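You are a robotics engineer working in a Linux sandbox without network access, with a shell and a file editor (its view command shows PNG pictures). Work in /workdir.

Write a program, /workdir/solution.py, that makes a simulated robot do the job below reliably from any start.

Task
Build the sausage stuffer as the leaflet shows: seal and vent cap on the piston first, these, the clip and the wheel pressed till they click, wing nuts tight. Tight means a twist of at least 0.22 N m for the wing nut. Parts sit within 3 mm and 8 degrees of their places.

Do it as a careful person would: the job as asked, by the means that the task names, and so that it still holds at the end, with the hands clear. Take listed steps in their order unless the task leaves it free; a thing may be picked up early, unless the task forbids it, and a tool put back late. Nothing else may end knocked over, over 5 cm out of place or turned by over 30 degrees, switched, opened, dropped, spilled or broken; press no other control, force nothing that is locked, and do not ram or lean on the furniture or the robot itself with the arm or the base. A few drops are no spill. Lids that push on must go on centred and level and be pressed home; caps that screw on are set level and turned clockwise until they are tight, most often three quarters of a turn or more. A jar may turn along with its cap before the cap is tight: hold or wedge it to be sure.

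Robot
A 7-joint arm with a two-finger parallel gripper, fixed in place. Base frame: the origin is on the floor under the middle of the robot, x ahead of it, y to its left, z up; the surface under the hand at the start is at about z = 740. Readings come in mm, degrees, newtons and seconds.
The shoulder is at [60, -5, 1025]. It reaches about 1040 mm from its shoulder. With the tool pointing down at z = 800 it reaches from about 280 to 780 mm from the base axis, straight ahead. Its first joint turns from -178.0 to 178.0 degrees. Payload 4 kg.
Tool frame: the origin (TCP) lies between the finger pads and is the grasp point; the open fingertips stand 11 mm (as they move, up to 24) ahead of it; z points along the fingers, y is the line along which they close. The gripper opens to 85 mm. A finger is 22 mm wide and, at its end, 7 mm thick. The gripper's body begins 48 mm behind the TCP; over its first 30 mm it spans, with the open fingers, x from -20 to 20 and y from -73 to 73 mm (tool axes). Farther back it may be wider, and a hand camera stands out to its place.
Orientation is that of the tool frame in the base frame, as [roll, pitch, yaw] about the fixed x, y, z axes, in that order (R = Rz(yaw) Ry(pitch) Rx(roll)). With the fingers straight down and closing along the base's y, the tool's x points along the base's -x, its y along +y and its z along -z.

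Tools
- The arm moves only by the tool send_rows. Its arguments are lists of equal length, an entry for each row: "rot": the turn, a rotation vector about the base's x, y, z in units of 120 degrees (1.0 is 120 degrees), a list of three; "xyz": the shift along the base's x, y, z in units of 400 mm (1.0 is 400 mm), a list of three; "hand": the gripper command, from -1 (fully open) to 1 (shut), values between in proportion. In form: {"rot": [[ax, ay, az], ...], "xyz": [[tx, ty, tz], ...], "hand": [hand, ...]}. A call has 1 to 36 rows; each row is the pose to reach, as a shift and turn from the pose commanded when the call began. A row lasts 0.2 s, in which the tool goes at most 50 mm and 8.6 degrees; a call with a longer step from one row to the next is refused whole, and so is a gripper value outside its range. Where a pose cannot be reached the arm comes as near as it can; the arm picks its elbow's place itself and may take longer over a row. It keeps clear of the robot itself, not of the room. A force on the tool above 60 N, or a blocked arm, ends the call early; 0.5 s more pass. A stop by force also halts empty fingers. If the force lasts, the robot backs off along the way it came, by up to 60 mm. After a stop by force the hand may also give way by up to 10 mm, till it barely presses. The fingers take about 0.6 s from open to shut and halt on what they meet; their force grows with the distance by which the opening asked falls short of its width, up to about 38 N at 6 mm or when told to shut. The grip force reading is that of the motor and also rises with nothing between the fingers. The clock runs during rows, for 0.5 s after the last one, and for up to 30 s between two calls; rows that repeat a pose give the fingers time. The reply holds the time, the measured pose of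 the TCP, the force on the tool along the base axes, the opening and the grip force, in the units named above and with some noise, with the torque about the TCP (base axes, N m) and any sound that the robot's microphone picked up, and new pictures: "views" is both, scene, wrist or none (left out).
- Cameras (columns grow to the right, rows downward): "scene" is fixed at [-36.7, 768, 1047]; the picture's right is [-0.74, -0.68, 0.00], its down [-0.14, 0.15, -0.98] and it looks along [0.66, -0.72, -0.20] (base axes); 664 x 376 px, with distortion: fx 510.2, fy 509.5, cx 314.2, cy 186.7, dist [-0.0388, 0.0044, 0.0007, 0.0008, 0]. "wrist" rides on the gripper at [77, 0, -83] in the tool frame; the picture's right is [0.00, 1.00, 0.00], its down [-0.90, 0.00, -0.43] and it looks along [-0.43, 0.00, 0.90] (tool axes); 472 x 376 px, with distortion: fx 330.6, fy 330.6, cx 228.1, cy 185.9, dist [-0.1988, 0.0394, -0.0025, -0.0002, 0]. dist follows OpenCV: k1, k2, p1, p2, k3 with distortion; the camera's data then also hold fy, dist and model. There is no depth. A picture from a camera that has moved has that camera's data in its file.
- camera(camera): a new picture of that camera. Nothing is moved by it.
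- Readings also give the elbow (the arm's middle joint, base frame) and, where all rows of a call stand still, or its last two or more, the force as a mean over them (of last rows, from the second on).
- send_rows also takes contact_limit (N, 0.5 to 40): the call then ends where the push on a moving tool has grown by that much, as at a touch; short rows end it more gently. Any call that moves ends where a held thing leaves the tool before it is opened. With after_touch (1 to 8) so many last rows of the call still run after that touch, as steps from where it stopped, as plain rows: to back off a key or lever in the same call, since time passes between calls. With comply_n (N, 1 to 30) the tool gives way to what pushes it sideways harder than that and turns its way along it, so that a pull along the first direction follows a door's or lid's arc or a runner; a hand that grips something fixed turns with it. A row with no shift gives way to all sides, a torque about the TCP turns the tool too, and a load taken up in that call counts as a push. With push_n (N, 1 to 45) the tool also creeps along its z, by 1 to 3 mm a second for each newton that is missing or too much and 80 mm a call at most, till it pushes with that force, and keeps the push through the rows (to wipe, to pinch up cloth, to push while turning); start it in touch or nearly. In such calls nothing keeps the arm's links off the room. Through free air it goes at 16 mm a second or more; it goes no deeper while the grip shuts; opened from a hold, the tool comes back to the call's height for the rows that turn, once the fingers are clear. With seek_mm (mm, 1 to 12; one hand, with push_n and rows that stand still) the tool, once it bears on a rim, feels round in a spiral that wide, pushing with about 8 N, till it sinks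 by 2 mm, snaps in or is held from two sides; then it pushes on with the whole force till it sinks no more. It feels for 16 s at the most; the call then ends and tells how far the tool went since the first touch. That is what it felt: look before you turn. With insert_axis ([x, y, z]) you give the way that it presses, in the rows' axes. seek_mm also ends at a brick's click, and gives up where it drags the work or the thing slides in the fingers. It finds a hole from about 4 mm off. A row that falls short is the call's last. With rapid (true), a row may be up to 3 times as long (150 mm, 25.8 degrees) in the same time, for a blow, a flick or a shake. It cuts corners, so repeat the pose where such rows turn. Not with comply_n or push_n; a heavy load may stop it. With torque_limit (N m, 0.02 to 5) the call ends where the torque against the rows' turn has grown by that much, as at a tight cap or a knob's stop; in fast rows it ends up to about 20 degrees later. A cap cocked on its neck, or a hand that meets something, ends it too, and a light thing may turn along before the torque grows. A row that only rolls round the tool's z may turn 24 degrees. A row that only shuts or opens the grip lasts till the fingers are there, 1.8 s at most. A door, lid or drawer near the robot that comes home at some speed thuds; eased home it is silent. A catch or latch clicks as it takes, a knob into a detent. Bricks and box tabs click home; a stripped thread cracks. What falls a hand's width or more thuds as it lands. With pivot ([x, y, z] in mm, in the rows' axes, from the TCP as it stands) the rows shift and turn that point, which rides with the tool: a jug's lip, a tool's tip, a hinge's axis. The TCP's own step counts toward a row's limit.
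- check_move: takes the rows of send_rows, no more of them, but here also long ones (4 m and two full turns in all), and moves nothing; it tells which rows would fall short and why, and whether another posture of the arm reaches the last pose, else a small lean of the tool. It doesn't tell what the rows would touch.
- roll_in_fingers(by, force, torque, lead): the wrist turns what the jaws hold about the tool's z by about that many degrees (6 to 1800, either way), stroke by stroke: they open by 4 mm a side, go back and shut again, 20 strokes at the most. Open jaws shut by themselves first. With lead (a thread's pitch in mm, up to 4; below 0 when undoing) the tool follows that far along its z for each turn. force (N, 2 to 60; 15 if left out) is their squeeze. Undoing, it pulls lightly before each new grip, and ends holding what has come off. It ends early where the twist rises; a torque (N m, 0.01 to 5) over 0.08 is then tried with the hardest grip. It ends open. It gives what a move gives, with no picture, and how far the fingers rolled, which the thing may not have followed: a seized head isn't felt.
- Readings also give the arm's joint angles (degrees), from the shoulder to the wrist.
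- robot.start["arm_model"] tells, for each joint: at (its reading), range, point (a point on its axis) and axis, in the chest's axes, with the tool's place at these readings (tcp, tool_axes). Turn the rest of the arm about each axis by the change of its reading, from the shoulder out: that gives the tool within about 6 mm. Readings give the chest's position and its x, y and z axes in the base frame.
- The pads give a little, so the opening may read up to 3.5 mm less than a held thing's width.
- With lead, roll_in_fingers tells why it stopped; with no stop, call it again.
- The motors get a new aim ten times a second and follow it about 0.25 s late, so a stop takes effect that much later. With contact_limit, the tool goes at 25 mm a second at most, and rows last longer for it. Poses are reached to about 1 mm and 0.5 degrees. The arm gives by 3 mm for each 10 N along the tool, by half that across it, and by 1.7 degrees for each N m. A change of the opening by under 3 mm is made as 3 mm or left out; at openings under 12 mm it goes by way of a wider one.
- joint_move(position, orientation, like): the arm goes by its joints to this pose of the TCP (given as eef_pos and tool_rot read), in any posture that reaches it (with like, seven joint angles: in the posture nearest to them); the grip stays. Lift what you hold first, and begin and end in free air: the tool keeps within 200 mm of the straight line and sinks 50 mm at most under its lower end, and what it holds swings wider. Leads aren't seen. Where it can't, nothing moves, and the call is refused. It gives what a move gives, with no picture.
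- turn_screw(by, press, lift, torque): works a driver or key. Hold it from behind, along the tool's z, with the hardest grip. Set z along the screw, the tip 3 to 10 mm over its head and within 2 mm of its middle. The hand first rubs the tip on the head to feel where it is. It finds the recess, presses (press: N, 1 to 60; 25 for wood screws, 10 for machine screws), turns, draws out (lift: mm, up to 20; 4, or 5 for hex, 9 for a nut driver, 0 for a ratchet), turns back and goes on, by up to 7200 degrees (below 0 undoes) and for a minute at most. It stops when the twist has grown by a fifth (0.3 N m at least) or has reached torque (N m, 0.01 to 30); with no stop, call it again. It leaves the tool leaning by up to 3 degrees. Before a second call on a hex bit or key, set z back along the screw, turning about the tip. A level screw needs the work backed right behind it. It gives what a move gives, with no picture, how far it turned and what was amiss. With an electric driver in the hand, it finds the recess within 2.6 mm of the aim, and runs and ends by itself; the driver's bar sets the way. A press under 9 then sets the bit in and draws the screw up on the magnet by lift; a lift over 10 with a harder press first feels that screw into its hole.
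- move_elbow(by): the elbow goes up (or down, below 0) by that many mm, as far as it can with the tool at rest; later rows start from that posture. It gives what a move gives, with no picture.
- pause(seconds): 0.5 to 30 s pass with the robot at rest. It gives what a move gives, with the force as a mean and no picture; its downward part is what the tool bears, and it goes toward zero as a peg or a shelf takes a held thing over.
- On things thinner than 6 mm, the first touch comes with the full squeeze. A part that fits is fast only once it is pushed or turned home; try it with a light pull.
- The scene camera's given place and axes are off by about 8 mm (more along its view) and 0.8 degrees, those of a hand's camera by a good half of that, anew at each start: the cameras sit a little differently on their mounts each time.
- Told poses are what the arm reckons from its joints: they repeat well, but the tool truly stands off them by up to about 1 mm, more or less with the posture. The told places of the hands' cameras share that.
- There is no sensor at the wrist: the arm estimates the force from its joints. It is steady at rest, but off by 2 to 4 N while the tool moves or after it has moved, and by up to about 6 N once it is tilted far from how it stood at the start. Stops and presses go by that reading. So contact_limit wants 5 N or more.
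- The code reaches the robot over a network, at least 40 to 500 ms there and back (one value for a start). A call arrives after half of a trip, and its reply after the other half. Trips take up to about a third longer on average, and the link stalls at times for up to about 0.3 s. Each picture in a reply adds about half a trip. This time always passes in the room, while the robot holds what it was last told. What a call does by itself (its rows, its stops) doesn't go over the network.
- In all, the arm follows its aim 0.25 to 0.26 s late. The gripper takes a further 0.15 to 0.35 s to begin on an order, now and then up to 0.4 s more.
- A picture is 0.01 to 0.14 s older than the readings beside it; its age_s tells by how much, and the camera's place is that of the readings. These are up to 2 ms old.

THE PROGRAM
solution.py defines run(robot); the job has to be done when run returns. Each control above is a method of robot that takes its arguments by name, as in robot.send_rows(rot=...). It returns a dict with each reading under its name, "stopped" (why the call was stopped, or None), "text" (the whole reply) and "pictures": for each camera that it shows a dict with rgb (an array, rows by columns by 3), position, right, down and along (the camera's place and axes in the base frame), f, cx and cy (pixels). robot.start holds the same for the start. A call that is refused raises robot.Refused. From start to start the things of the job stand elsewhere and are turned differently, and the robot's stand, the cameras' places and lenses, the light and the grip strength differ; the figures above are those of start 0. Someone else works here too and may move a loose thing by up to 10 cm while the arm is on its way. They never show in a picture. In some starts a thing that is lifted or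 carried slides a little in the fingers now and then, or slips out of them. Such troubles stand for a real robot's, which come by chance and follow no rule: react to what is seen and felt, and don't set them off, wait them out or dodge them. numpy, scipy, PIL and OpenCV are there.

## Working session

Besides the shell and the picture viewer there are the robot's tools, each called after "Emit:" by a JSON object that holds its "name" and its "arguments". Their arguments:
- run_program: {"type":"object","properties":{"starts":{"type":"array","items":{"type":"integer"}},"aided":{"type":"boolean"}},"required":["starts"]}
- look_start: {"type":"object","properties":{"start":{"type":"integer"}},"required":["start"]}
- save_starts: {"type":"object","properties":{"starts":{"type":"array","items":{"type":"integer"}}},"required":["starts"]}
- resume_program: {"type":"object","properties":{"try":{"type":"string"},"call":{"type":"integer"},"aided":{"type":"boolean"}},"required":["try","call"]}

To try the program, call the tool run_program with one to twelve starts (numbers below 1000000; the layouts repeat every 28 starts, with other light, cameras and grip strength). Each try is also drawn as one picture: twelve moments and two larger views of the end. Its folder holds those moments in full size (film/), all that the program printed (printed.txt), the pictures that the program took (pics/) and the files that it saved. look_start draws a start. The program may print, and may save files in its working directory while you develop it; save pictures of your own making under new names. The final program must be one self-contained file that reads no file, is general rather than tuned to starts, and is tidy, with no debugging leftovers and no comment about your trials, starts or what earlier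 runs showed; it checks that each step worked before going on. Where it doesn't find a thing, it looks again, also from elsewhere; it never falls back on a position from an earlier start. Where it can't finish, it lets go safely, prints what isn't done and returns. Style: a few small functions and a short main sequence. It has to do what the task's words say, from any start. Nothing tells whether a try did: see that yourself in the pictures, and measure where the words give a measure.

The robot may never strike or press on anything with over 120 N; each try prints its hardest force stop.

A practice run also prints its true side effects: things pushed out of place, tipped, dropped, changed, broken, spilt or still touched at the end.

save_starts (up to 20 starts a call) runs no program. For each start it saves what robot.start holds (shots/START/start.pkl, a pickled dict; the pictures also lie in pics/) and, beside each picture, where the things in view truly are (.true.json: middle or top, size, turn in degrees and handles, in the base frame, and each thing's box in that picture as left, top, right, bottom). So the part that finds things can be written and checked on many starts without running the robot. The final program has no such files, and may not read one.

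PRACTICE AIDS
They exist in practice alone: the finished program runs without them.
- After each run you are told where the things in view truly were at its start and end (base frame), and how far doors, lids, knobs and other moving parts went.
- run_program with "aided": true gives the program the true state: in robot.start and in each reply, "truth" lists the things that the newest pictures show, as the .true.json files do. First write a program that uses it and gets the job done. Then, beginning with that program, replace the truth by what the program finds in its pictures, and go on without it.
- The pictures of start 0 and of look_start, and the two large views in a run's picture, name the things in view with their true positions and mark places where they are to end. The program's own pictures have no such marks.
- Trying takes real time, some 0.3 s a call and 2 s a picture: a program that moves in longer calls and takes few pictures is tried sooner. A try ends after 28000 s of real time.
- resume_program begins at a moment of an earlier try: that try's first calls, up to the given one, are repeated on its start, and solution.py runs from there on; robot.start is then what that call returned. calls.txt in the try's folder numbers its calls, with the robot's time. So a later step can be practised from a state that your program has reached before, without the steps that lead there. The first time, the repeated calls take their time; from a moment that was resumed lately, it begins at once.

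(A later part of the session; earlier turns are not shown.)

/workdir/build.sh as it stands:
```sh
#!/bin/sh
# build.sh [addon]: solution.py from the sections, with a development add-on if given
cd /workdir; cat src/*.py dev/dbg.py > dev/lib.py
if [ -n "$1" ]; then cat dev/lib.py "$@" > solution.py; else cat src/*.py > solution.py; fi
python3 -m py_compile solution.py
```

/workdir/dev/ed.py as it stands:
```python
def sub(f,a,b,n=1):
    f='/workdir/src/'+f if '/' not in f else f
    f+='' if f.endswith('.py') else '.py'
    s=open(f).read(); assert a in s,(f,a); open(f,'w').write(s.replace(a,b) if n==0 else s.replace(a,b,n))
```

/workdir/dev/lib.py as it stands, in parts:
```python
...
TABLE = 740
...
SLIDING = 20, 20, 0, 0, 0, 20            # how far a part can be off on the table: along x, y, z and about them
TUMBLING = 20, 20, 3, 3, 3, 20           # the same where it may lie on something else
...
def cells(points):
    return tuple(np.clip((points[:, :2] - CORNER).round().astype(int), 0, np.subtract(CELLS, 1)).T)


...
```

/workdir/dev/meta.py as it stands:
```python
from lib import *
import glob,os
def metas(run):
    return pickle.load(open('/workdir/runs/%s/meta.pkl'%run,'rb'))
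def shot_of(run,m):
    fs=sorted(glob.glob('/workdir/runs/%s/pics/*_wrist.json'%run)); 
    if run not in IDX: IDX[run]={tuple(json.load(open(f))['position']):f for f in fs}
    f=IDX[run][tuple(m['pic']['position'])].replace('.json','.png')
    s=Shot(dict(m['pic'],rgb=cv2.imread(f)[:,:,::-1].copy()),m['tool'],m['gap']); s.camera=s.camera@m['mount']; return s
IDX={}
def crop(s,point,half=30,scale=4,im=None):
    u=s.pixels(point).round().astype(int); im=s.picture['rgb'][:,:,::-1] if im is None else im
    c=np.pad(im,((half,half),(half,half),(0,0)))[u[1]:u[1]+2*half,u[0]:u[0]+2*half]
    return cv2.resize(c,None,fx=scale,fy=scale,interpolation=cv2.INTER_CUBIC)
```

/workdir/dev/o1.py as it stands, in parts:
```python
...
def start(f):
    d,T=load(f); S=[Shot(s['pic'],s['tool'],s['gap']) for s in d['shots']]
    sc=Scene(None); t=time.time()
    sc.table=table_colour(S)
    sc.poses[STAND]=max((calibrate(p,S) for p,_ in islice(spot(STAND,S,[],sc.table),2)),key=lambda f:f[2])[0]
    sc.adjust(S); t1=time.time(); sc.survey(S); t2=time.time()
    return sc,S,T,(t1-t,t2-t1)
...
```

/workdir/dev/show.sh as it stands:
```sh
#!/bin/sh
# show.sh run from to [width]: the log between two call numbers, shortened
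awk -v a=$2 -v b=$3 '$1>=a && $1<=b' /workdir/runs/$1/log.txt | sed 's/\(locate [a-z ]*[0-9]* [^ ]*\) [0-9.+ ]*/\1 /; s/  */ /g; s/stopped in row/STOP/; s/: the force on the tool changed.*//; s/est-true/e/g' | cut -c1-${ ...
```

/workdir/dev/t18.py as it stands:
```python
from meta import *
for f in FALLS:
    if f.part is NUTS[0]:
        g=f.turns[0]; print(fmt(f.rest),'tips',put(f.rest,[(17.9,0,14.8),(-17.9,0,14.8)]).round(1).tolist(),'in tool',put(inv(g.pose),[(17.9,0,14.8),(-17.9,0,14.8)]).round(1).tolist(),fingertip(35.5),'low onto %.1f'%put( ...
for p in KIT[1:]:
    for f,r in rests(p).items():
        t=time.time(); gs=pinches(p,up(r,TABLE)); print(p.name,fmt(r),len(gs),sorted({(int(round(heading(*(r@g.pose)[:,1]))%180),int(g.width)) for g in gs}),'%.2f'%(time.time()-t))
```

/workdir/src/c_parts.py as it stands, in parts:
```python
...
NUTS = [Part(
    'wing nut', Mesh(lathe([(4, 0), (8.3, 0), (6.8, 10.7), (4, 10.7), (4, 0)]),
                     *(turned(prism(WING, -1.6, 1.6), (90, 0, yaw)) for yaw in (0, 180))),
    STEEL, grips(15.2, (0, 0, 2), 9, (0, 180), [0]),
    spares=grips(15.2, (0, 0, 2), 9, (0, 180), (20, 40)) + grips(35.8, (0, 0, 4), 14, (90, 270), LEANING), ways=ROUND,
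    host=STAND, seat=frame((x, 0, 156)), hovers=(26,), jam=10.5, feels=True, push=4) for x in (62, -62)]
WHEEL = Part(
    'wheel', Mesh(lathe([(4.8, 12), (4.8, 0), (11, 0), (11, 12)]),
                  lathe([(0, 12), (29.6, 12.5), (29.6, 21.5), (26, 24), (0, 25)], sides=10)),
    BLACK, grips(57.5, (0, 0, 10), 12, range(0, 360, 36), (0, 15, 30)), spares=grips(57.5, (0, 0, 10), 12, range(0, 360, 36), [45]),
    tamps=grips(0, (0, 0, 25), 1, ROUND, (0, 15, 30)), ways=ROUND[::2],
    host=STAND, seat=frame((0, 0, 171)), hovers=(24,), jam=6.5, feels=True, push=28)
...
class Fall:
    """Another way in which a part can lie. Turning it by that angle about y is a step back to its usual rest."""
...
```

Emit:
{"name": "run_program", "arguments": {"starts": [0,7,12], "aided": true}}

```text
start 0: the program ran to its end; ended at 1389 s after 608 calls; force stops 0; side effects: none; picture: runs/044_start0/film.png
truly, at the start (base frame, mm): stuffer stand middle [606.0, 194.0, 824.0], turned -89.0 degrees; stuffer barrel middle [619.0, 444.0, 797.0], turned 85.0 degrees; stuffing nozzle middle [432.0, 255.0, 751.0], turned -78.0 degrees; stuffer piston middle [647.0, 24.0, 822.0], turned -140.0 degrees; stuffer crosshead middle [460.0, -1.0, 751.0], turned -132.0 degrees; nozzle clip middle [374.0, 342.0, 748.0], turned 55.0 degrees; piston seal middle [530.0, 352.0, 745.0], turned -66.0 degrees; vent cap middle [535.0, -75.0, 746.0], turned -151.0 degrees; wing nut middle [432.0, 155.0, 750.0], turned 88.0 degrees; wing nut middle [376.0, 202.0, 750.0], turned -103.0 degrees; hand wheel middle [567.0, -19.0, 752.0], turned 125.0 degrees; yellow sprouting tier middle [466.0, -240.0, 761.0], turned 61.0 degrees; orange sprouting tier middle [641.0, -264.0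, 761.0], turned 11.0 degrees; siphon cap middle [488.0, -378.0, 751.0], turned -89.0 degrees; wooden lid knob middle [418.0, -394.0, 754.0], turned -89.0 degrees
truly, at the end (base frame, mm): stuffer stand middle [606.0, 194.0, 824.0], turned -89.0 degrees; stuffer barrel middle [647.0, 366.0, 797.0], turned 88.0 degrees; stuffing nozzle middle [432.0, 255.0, 751.0], turned -78.0 degrees; stuffer piston middle [647.0, 24.0, 822.0], turned -140.0 degrees; stuffer crosshead middle [460.0, -1.0, 751.0], turned -132.0 degrees; nozzle clip middle [374.0, 342.0, 748.0], turned 55.0 degrees; piston seal middle [530.0, 352.0, 745.0], turned -66.0 degrees; vent cap middle [535.0, -75.0, 746.0], turned -151.0 degrees; wing nut middle [562.0, -143.0, 750.0], turned -167.0 degrees; wing nut middle [434.0, 410.0, 750.0], turned 91.0 degrees; hand wheel middle [567.0, -19.0, 752.0], turned 125.0 degrees; orange sprouting tier middle [641.0, -264.0, 761.0], turned 11.0 degrees; yellow sprouting tier middle [466.0, -240.0, 761.0], turned 61.0 degrees; sprouter catch bowl middle [614.0, -436.0, 765.0], turned -89.0 degrees; wooden lid knob middle [418.0, -394.0, 754.0], turned -89.0 degrees; siphon cap middle [489.0, -438.0, 751.0], turned -89.0 degrees
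wing nut 68 tilt 98 (633 -114 747) -> tilt 0 (564 -142 750) 68 calls 
wing nut 159 tilt 98 (428 111 747) -> tilt 0 (432 411 750) 68 calls 
wing nut 266 tilt 98 (624 -131 747) -> tilt 0 (564 -143 750) 98 calls 
wing nut 408 tilt 98 (510 424 747) -> tilt 0 (434 410 750) 107 calls 
wing nut 548 tilt 98 (412 112 747) -> tilt 0 (562 -143 750) 60 calls

start 7: the program ran to its end; ended at 1825 s after 848 calls; force stops 0; side effects: none; picture: runs/044_start7/film.png
truly, at the start (base frame, mm): stuffer stand middle [686.0, 176.0, 824.0], turned -108.0 degrees; stuffer barrel middle [731.0, 443.0, 797.0], turned 159.0 degrees; stuffing nozzle middle [497.0, 232.0, 751.0], turned -69.0 degrees; stuffer piston middle [502.0, 87.0, 822.0], turned 70.0 degrees; stuffer crosshead middle [501.0, -39.0, 751.0], turned -132.0 degrees; nozzle clip middle [526.0, 328.0, 748.0], turned 46.0 degrees; piston seal middle [609.0, 378.0, 745.0], turned -111.0 degrees; vent cap middle [427.0, 149.0, 746.0], turned 17.0 degrees; wing nut middle [512.0, 464.0, 750.0], turned 91.0 degrees; wing nut middle [601.0, -72.0, 750.0], turned -73.0 degrees; hand wheel middle [643.0, -126.0, 752.0], turned -54.0 degrees; yellow sprouting tier middle [537.0, -240.0, 761.0], turned 61.0 degrees; orange sprouting tier middle [712.0, -264.0, 761.0], turned 11.0 degrees
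truly, at the end (base frame, mm): stuffer stand middle [686.0, 176.0, 824.0], turned -108.0 degrees; stuffer barrel middle [731.0, 443.0, 797.0], turned 159.0 degrees; stuffing nozzle middle [497.0, 232.0, 751.0], turned -69.0 degrees; stuffer piston middle [502.0, 87.0, 822.0], turned 70.0 degrees; stuffer crosshead middle [501.0, -39.0, 751.0], turned -132.0 degrees; nozzle clip middle [526.0, 328.0, 748.0], turned 46.0 degrees; piston seal middle [609.0, 378.0, 745.0], turned -111.0 degrees; vent cap middle [427.0, 149.0, 746.0], turned 17.0 degrees; wing nut middle [541.0, -106.0, 750.0], turned 118.0 degrees; wing nut middle [599.0, -43.0, 750.0], turned -138.0 degrees; hand wheel middle [643.0, -126.0, 752.0], turned -54.0 degrees; yellow sprouting tier middle [537.0, -240.0, 761.0], turned 61.0 degrees; orange sprouting tier middle [712.0, -264.0, 761.0], turned 11.0 degrees; leaflet middle [924.0, 197.0, 873.0], turned -89.0 degrees; wooden lid knob middle [489.0, -394.0, 754.0], turned -89.0 degrees; sprouter catch bowl middle [685.0, -436.0, 765.0], turned -89.0 degrees
wing nut 70 tilt 98 (519 -128 747) -> tilt 0 (608 -38 750) 65 calls 
wing nut 169 tilt 120 (533 420 747) -> tilt 120 (533 420 747) 23 calls 
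wing nut 230 tilt 120 (560 284 747) -> tilt 0 (612 -36 750) 230 calls ['the wing nut is not where it was']
wing nut 635 tilt 120 (447 354 747) -> tilt 0 (541 -106 750) 110 calls 
wing nut 780 tilt 98 (578 72 747) -> tilt 0 (599 -43 750) 68 calls

start 12: the program ran to its end; ended at 1441 s after 631 calls; force stops 0; side effects: none; picture: runs/044_start12/film.png
truly, at the start (base frame, mm): stuffer stand middle [633.0, 304.0, 824.0], turned -68.0 degrees; stuffer barrel middle [684.0, 496.0, 797.0], turned -61.0 degrees; stuffing nozzle middle [509.0, 422.0, 751.0], turned -55.0 degrees; stuffer piston middle [706.0, 114.0, 822.0], turned -130.0 degrees; stuffer crosshead middle [509.0, 96.0, 751.0], turned 15.0 degrees; nozzle clip middle [432.0, 466.0, 748.0], turned -43.0 degrees; piston seal middle [548.0, 571.0, 745.0], turned -1.0 degrees; vent cap middle [422.0, 18.0, 746.0], turned -128.0 degrees; wing nut middle [486.0, 483.0, 750.0], turned -141.0 degrees; wing nut middle [420.0, 201.0, 750.0], turned 85.0 degrees; hand wheel middle [613.0, 2.0, 752.0], turned 7.0 degrees
truly, at the end (base frame, mm): stuffer stand middle [633.0, 304.0, 824.0], turned -68.0 degrees; stuffer barrel middle [684.0, 496.0, 797.0], turned -61.0 degrees; stuffing nozzle middle [509.0, 422.0, 751.0], turned -55.0 degrees; stuffer piston middle [706.0, 114.0, 822.0], turned -130.0 degrees; stuffer crosshead middle [509.0, 96.0, 751.0], turned 15.0 degrees; nozzle clip middle [432.0, 466.0, 748.0], turned -43.0 degrees; piston seal middle [548.0, 571.0, 745.0], turned -1.0 degrees; vent cap middle [422.0, 18.0, 746.0], turned -128.0 degrees; wing nut middle [442.0, 180.0, 750.0], turned -49.0 degrees; wing nut middle [430.0, 365.0, 750.0], turned -171.0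 degrees; hand wheel middle [613.0, 2.0, 752.0], turned 7.0 degrees; leaflet middle [889.0, 303.0, 873.0], turned -89.0 degrees
wing nut 73 tilt 98 (554 -243 747) -> tilt 0 (463 363 750) 62 calls 
wing nut 160 tilt 98 (716 -36 747) -> tilt 0 (441 181 750) 69 calls 
wing nut 271 tilt 98 (546 170 747) -> tilt 0 (432 365 750) 102 calls 
wing nut 406 tilt 98 (634 -48 747) -> tilt 0 (442 180 750) 116 calls 
wing nut 561 tilt 98 (692 5 747) -> tilt 0 (430 365 750) 70 calls
```

```bash
cd /workdir; for s in 0 7 12; do echo == $s; grep "TOOK.*35.5\|=====\|TROUBLE" runs/044_start$s/log.txt | sed 's/  */ /g' | cut -c1-60 | tr '\n' ';'; echo; done; dev/show.sh 044_start7 169 460 150 | grep "locate\|TOOK\|TROUBLE\|set_down\|====="; dev/show.sh 044_start12 271 380 150 | grep "locate\|TOOK\|TROUBLE\|set_down\|=====\| \. "
```

```text
== 0
 49 109 ===== wing nut; 62 142 TOOK gap 35.5 of 35.8 [439.4 155.5 768.7 | -179.8 35; 106 238 TOOK gap 36.0 of 35.5 [631.9 -109.8 764.0 | 179.9 3; 136 296 ===== wing nut; 196 450 TOOK gap 35.5 of 35.5 [429.6 115.6 764.1 | 179.9 3.; 227 522 ===== wing nut; 259 595 TOOK gap 35.5 of 35.8 [561.7 -137.3 769.6 | -179.7 ; 297 674 TOOK gap 35.5 of 35.5 [622.7 -131.8 763.2 | 179.9 0; 334 753 TOOK gap 36.0 of 35.5 [566.4 -142.9 764.1 | 179.8 4; 364 809 ===== wing nut; 400 892 TOOK gap 35.5 of 35.8 [436.8 413.0 768.8 | -179.7 2; 445 993 TOOK gap 36.0 of 35.5 [509.4 422.1 763.3 | 180.0 -0; 483 1090 TOOK gap 35.5 of 35.5 [440.2 407.9 764.0 | 179.8 4; 515 1163 ===== wing nut; 542 1229 TOOK gap 35.5 of 35.8 [560.0 -136.2 769.5 | 180.0 ; 579 1333 TOOK gap 35.2 of 35.5 [411.3 116.8 764.0 | 179.9 4;
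== 7
 51 107 ===== wing nut; 104 234 TOOK gap 35.6 of 35.5 [518.3 -124.1 764.3 | 180.0 3; 135 297 ===== wing nut; 192 400 ===== wing nut; 262 567 TOOK gap 36.0 of 35.5 [554.6 284.0 764.3 | -179.9 3; 308 652 TOOK gap 36.0 of 35.5 [630.4 -23.6 763.9 | -179.8 3; 351 734 TOOK gap 36.0 of 35.5 [629.5 -28.1 764.0 | 180.0 4.; 388 812 TROUBLE the wing nut is not where it was gap 31.2; 460 954 ===== wing nut; 495 1036 TOOK gap 36.0 of 35.5 [534.3 413.8 764.2 | -180.0 ; 539 1138 TOOK gap 35.6 of 35.5 [557.8 -125.8 763.5 | 180.0 ; 584 1237 TOOK gap 35.6 of 35.5 [552.6 -112.0 764.0 | -179.9; 668 1437 TOOK gap 36.0 of 35.5 [441.5 355.1 764.2 | 180.0 4; 712 1528 TOOK gap 14.4 of 35.5 [560.3 -126.5 766.8 | 179.8 ; 745 1597 ===== wing nut; 816 1764 TOOK gap 35.6 of 35.5 [580.4 66.7 764.2 | -179.8 3;
== 12
 49 106 ===== wing nut; 104 224 TOOK gap 15.2 of 35.5 [550.1 -248.5 768.8 | -179.8 ; 135 300 ===== wing nut; 191 428 TOOK gap 16.5 of 35.5 [714.5 -32.3 771.4 | -179.8 4; 229 504 ===== wing nut; 301 676 TOOK gap 35.6 of 35.5 [542.4 168.8 763.0 | 179.9 0.; 341 776 TOOK gap 35.6 of 35.5 [433.7 366.2 763.8 | 179.9 4.; 373 850 ===== wing nut; 435 998 TOOK gap 35.6 of 35.5 [634.7 -44.7 763.8 | -180.0 4; 484 1115 TOOK gap 15.2 of 35.5 [435.3 168.6 768.0 | -179.8 ; 522 1192 ===== wing nut; 599 1364 TOOK gap 35.6 of 35.5 [687.9 7.1 763.6 | 180.0 3.7;
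 176 367 locate wing nut1 0.58+0.46 [620.4 530.8 740.0 | 0.0 0.0 136.1] e (87.4 110.8 2.5) yaw 136/-4 tilt 120
 192 400 locate wing nut1 0.60+0.24 NOT FOUND
 192 400 ===== wing nut
 198 417 locate wing nut0 0.71+0.62 [609.2 -38.8 740.0 | 0.0 0.0 -49.3] e (1.2 -0.8 -0.5) yaw -49/-49 tilt 0
 214 449 locate wing nut0 0.70+0.52 [609.4 -38.7 740.0 | 0.0 0.0 -50.2] e (1.4 -0.7 -0.5) yaw -50/-49 tilt 0
 223 473 TOOK gap 35.6 of 35.8 [601.8 -44.2 768.6 | -179.8 -39.6 40.4] (0.2 0.0 0.2 -0.0 0.4 -0.0)
 237 500 locate wing nut0 0.60+0.34 [572.0 284.3 748.2 | -98.0 14.0 86.5] e (2.6 0.6 -0.1) yaw 86/86 tilt 120
 253 541 locate wing nut0 0.60+0.34 [571.7 284.0 748.2 | -98.0 14.0 85.8] e (2.4 0.3 -0.1) yaw 86/86 tilt 120
 262 567 TOOK gap 36.0 of 35.5 [554.6 284.0 764.3 | -179.9 3.8 173.9] (-0.2 0.0 0.4 0.0 -0.2 0.0)
 262 567 set_down [610.4 -38.0 744.6 | -32.9 7.8 -48.2]
 278 600 locate wing nut0 0.51+0.29 [618.5 -36.2 748.2 | -98.0 14.0 -48.1] e (1.2 -1.7 -0.1) yaw -48/-51 tilt 120
 292 626 locate wing nut0 0.50+0.27 [617.7 -33.4 748.2 | -98.0 14.0 -55.7] e (1.2 0.1 -0.1) yaw -56/-51 tilt 120
 308 652 TOOK gap 36.0 of 35.5 [630.4 -23.6 763.9 | -179.8 3.6 38.5] (-0.4 -0.0 -0.0 -0.0 -0.4 0.0)
 308 652 set_down [610.4 -38.0 744.6 | -32.9 7.8 -48.2]
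 324 683 locate wing nut0 0.65+0.30 [616.6 -34.3 748.2 | -98.0 -14.0 -68.4] e (1.4 -1.1 -0.1) yaw -68/-68 tilt 98
 338 709 locate wing nut0 0.65+0.34 [616.4 -34.1 748.2 | -98.0 -14.0 -67.8] e (1.2 -0.9 -0.1) yaw -68/-68 tilt 98
 351 734 TOOK gap 36.0 of 35.5 [629.5 -28.1 764.0 | 180.0 4.0 19.2] (-0.2 0.0 0.2 0.0 0.0 0.0)
 351 734 set_down [610.4 -38.1 744.6 | -32.9 -7.8 -71.8]
 367 764 locate wing nut0 0.69+0.63 [610.4 -41.5 740.0 | 0.0 0.0 -69.4] e (2.4 -0.5 -0.5) yaw -69/-70 tilt 0
 383 796 locate wing nut0 0.71+0.47 [609.2 -41.4 739.4 | 0.7 -0.2 -70.8] e (1.1 -0.4 -1.1) yaw -71/-70 tilt 0
 388 812 TROUBLE the wing nut is not where it was gap 31.2
 395 824 locate wing nut0 0.35 NOT FOUND
 399 828 locate wing nut0 0.78+0.56 [531.4 -75.1 740.0 | 0.0 0.0 109.6] e (1.4 -0.1 -0.5) yaw 110/-70 tilt 0
 415 863 locate wing nut0 0.76+0.48 [530.2 -75.1 739.6 | -1.2 -0.2 -69.8] e (0.4 0.0 -1.0) yaw -70/-70 tilt 0
 432 898 TOOK gap 15.6 of 15.2 [530.5 -70.0 768.2 | 178.7 -19.9 -68.9] (0.6 0.0 0.6 -0.0 0.3 -0.0)
 432 898 set_down [614.0 -36.0 740.0 | 0.0 0.0 15.0]
 444 922 locate wing nut0 0.67+0.62 [614.2 -36.4 740.0 | 0.0 0.0 -165.4] e (2.2 -0.4 -0.5) yaw -165/15 tilt 0
 460 954 locate wing nut0 0.66+0.50 [614.0 -36.0 740.0 | 0.0 0.0 14.7] e (2.0 -0.0 -0.5) yaw 15/15 tilt 0
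 460 954 ===== wing nut
 277 615 locate wing nut0 0.68+0.35 [555.0 172.7 748.2 | -98.0 14.0 105.5] e (0.0 -0.1 -0.1) yaw 105/-75 tilt 98
 293 656 locate wing nut0 0.68+0.36 [554.9 172.6 748.2 | -98.0 14.0 105.7] e (-0.0 -0.2 -0.1) yaw 106/-75 tilt 98
 301 676 TOOK gap 35.6 of 35.5 [542.4 168.8 763.0 | 179.9 0.2 17.1] (0.3 0.0 -0.2 0.0 0.2 0.0)
 301 676 set_down [445.9 359.4 748.2 | -98.0 14.0 58.0]
 305 687 . [435.1 365.8 763.3 | -180.0 0.2 -30.0] F (-1.7 0.2 -0.1) Tz 0.00 gap 35.3 STOP 10
 314 701 locate wing nut0 0.66+0.36 [445.8 358.5 748.2 | -98.0 14.0 56.0] e (-0.1 -0.6 -0.1) yaw 56/-124 tilt 98
 330 744 locate wing nut0 0.65+0.28 [445.7 358.7 748.2 | -98.0 14.0 57.0] e (-0.4 -0.4 -0.1) yaw 57/-124 tilt 98
 341 776 TOOK gap 35.6 of 35.5 [433.7 366.2 763.8 | 179.9 4.1 149.2] (-0.2 0.0 0.0 -0.0 0.1 -0.0)
 341 776 set_down [433.9 364.0 744.6 | -32.9 7.8 -78.2]
 348 792 . [425.9 364.2 763.8 | 180.0 -59.7 0.1] F (-3.2 1.4 3.8) Tz -0.24 gap 35.6 
 357 807 locate wing nut0 0.69+0.65 [432.0 364.8 740.0 | 0.0 0.0 104.3] e (-0.0 -0.2 -0.5) yaw 104/104 tilt 0
 373 850 locate wing nut0 0.70+0.72 [431.9 364.6 740.0 | 0.0 0.0 104.1] e (-0.1 -0.4 -0.5) yaw 104/104 tilt 0
 373 850 ===== wing nut
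 378 866 locate wing nut1 0.69+0.60 [441.2 180.6 740.0 | 0.0 0.0 171.0] e (0.2 -0.4 -0.5) yaw 171/171 tilt 0
```

```bash
cd /workdir; grep -n "locate" runs/044_start7/log.txt | awk -F: '$1>0' | grep " 176 \| 192 \| 395 " | cut -c1-260; python3 -c "
import cv2,numpy as np
a=cv2.imread('runs/044_start7/v0176_wingnut1.jpg'); cv2.imwrite('tmp/a.png',a)"
```

```text
64: 176    367  locate wing nut1 0.58+0.46 0.58+0.36 0.39 0.19 0.48+0.45 0.42+0.44 0.21 0.49+0.38 0.42+0.49 0.21 [620.4 530.8 740.0 | 0.0 0.0 136.1] est-true (87.4 110.8 2.5) yaw 136/-4 tilt 120
65: 192    400  locate wing nut1 0.60+0.24 0.60+0.30 0.60+0.28 0.60+0.30 0.14 0.12 0.48+0.27 0.48+0.26 0.12 0.12 0.48+0.27 0.48+0.30 0.15 0.12 NOT FOUND
125: 395    824   locate wing nut0 0.35 0.12 0.12 0.28 0.12 0.12 0.29 0.12 0.12 NOT FOUND
```

View /workdir/tmp/a.png

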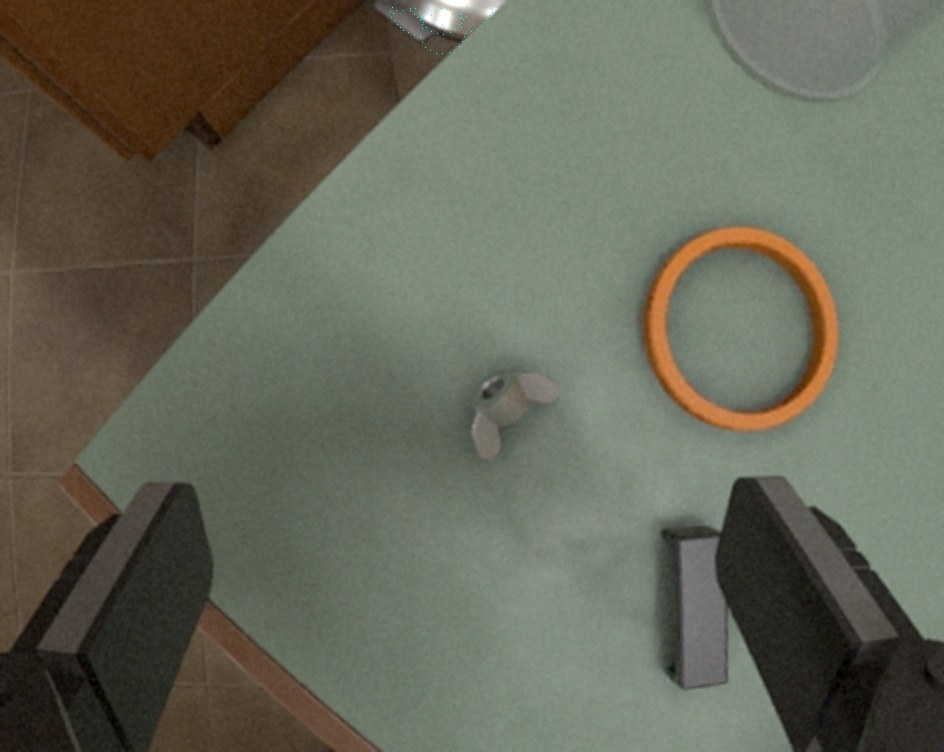

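```bash
cd /workdir; cat > /tmp/e.py <<'E'
from ed import sub
sub('c_parts',"         Fall(WHEEL, (0, -37, 0)","         *(Fall(nut, (-121, 0, 90), 82, 35.8, -3.5, 0.3, 5, leans=([], [-22]), play=21) for nut in NUTS),\n         Fall(WHEEL, (0, -37, 0)")
sub('g_scene','''                for lift, spread in [(0, SLIDING), (7, TUMBLING)][:(fill > 0.4) * (1 + bool(sides))]:
''','''                if fill < 0.4 or self.clutter[cells(start[None, :2, 3])] < TABLE:
                    continue
                for lift, spread in [(0, SLIDING), (7, TUMBLING)][:1 + bool(sides)]:
''')
E
cd dev; PYTHONPATH=. python3 /tmp/e.py; cd ..; ./build.sh; cd dev; python3 t18.py 2>&1 | grep tips
```

```text
[9.2 -0.0 8.2 | -98.0 14.0 88.0] tips [[-4.9, 17.4, 1.9], [-6.1, -17.4, 10.6]] in tool [[1.9, 17.4, 21.9], [2.6, -17.4, 13.1]] 22.820706624090427 low onto 2.5 [12.2 -0.0 23.7 | 180.0 -60.0 180.0]
[9.2 0.0 8.2 | -98.0 -14.0 92.0] tips [[-6.1, 17.4, 10.6], [-4.9, -17.4, 1.9]] in tool [[2.6, 17.4, 13.1], [1.9, -17.4, 21.9]] 22.820706624090427 low onto 2.5 [12.2 -0.0 23.7 | 180.0 -60.0 180.0]
[6.4 -0.0 11.3 | -121.0 0.0 90.0] tips [[-6.3, 17.9, 3.7], [-6.3, -17.9, 3.7]] in tool [[9.0, 17.9, 19.9], [9.0, -17.9, 19.9]] 22.820706624090427 low onto -2.3 [15.8 -0.0 18.9 | 180.0 -60.0 180.0]
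```

```bash
cd /workdir; cat > /tmp/e.py <<'E'
from ed import sub
sub('c_parts',"82, 35.8, -3.5, 0.3, 5,","82, 35.8, -7, 0.3, 5,")
E
cd dev; PYTHONPATH=. python3 /tmp/e.py; cd ..; ./build.sh; cd dev; python3 t18.py 2>&1 | grep tips | tail -1; cd ..; ./build.sh dev/log.py dev/drop.py
```

```text
[6.4 -0.0 11.3 | -121.0 0.0 90.0] tips [[-6.3, 17.9, 3.7], [-6.3, -17.9, 3.7]] in tool [[5.7, 17.9, 21.2], [5.7, -17.9, 21.2]] 22.820706624090427 low onto 1.2 [15.3 -0.0 22.4 | 180.0 -60.0 180.0]
```

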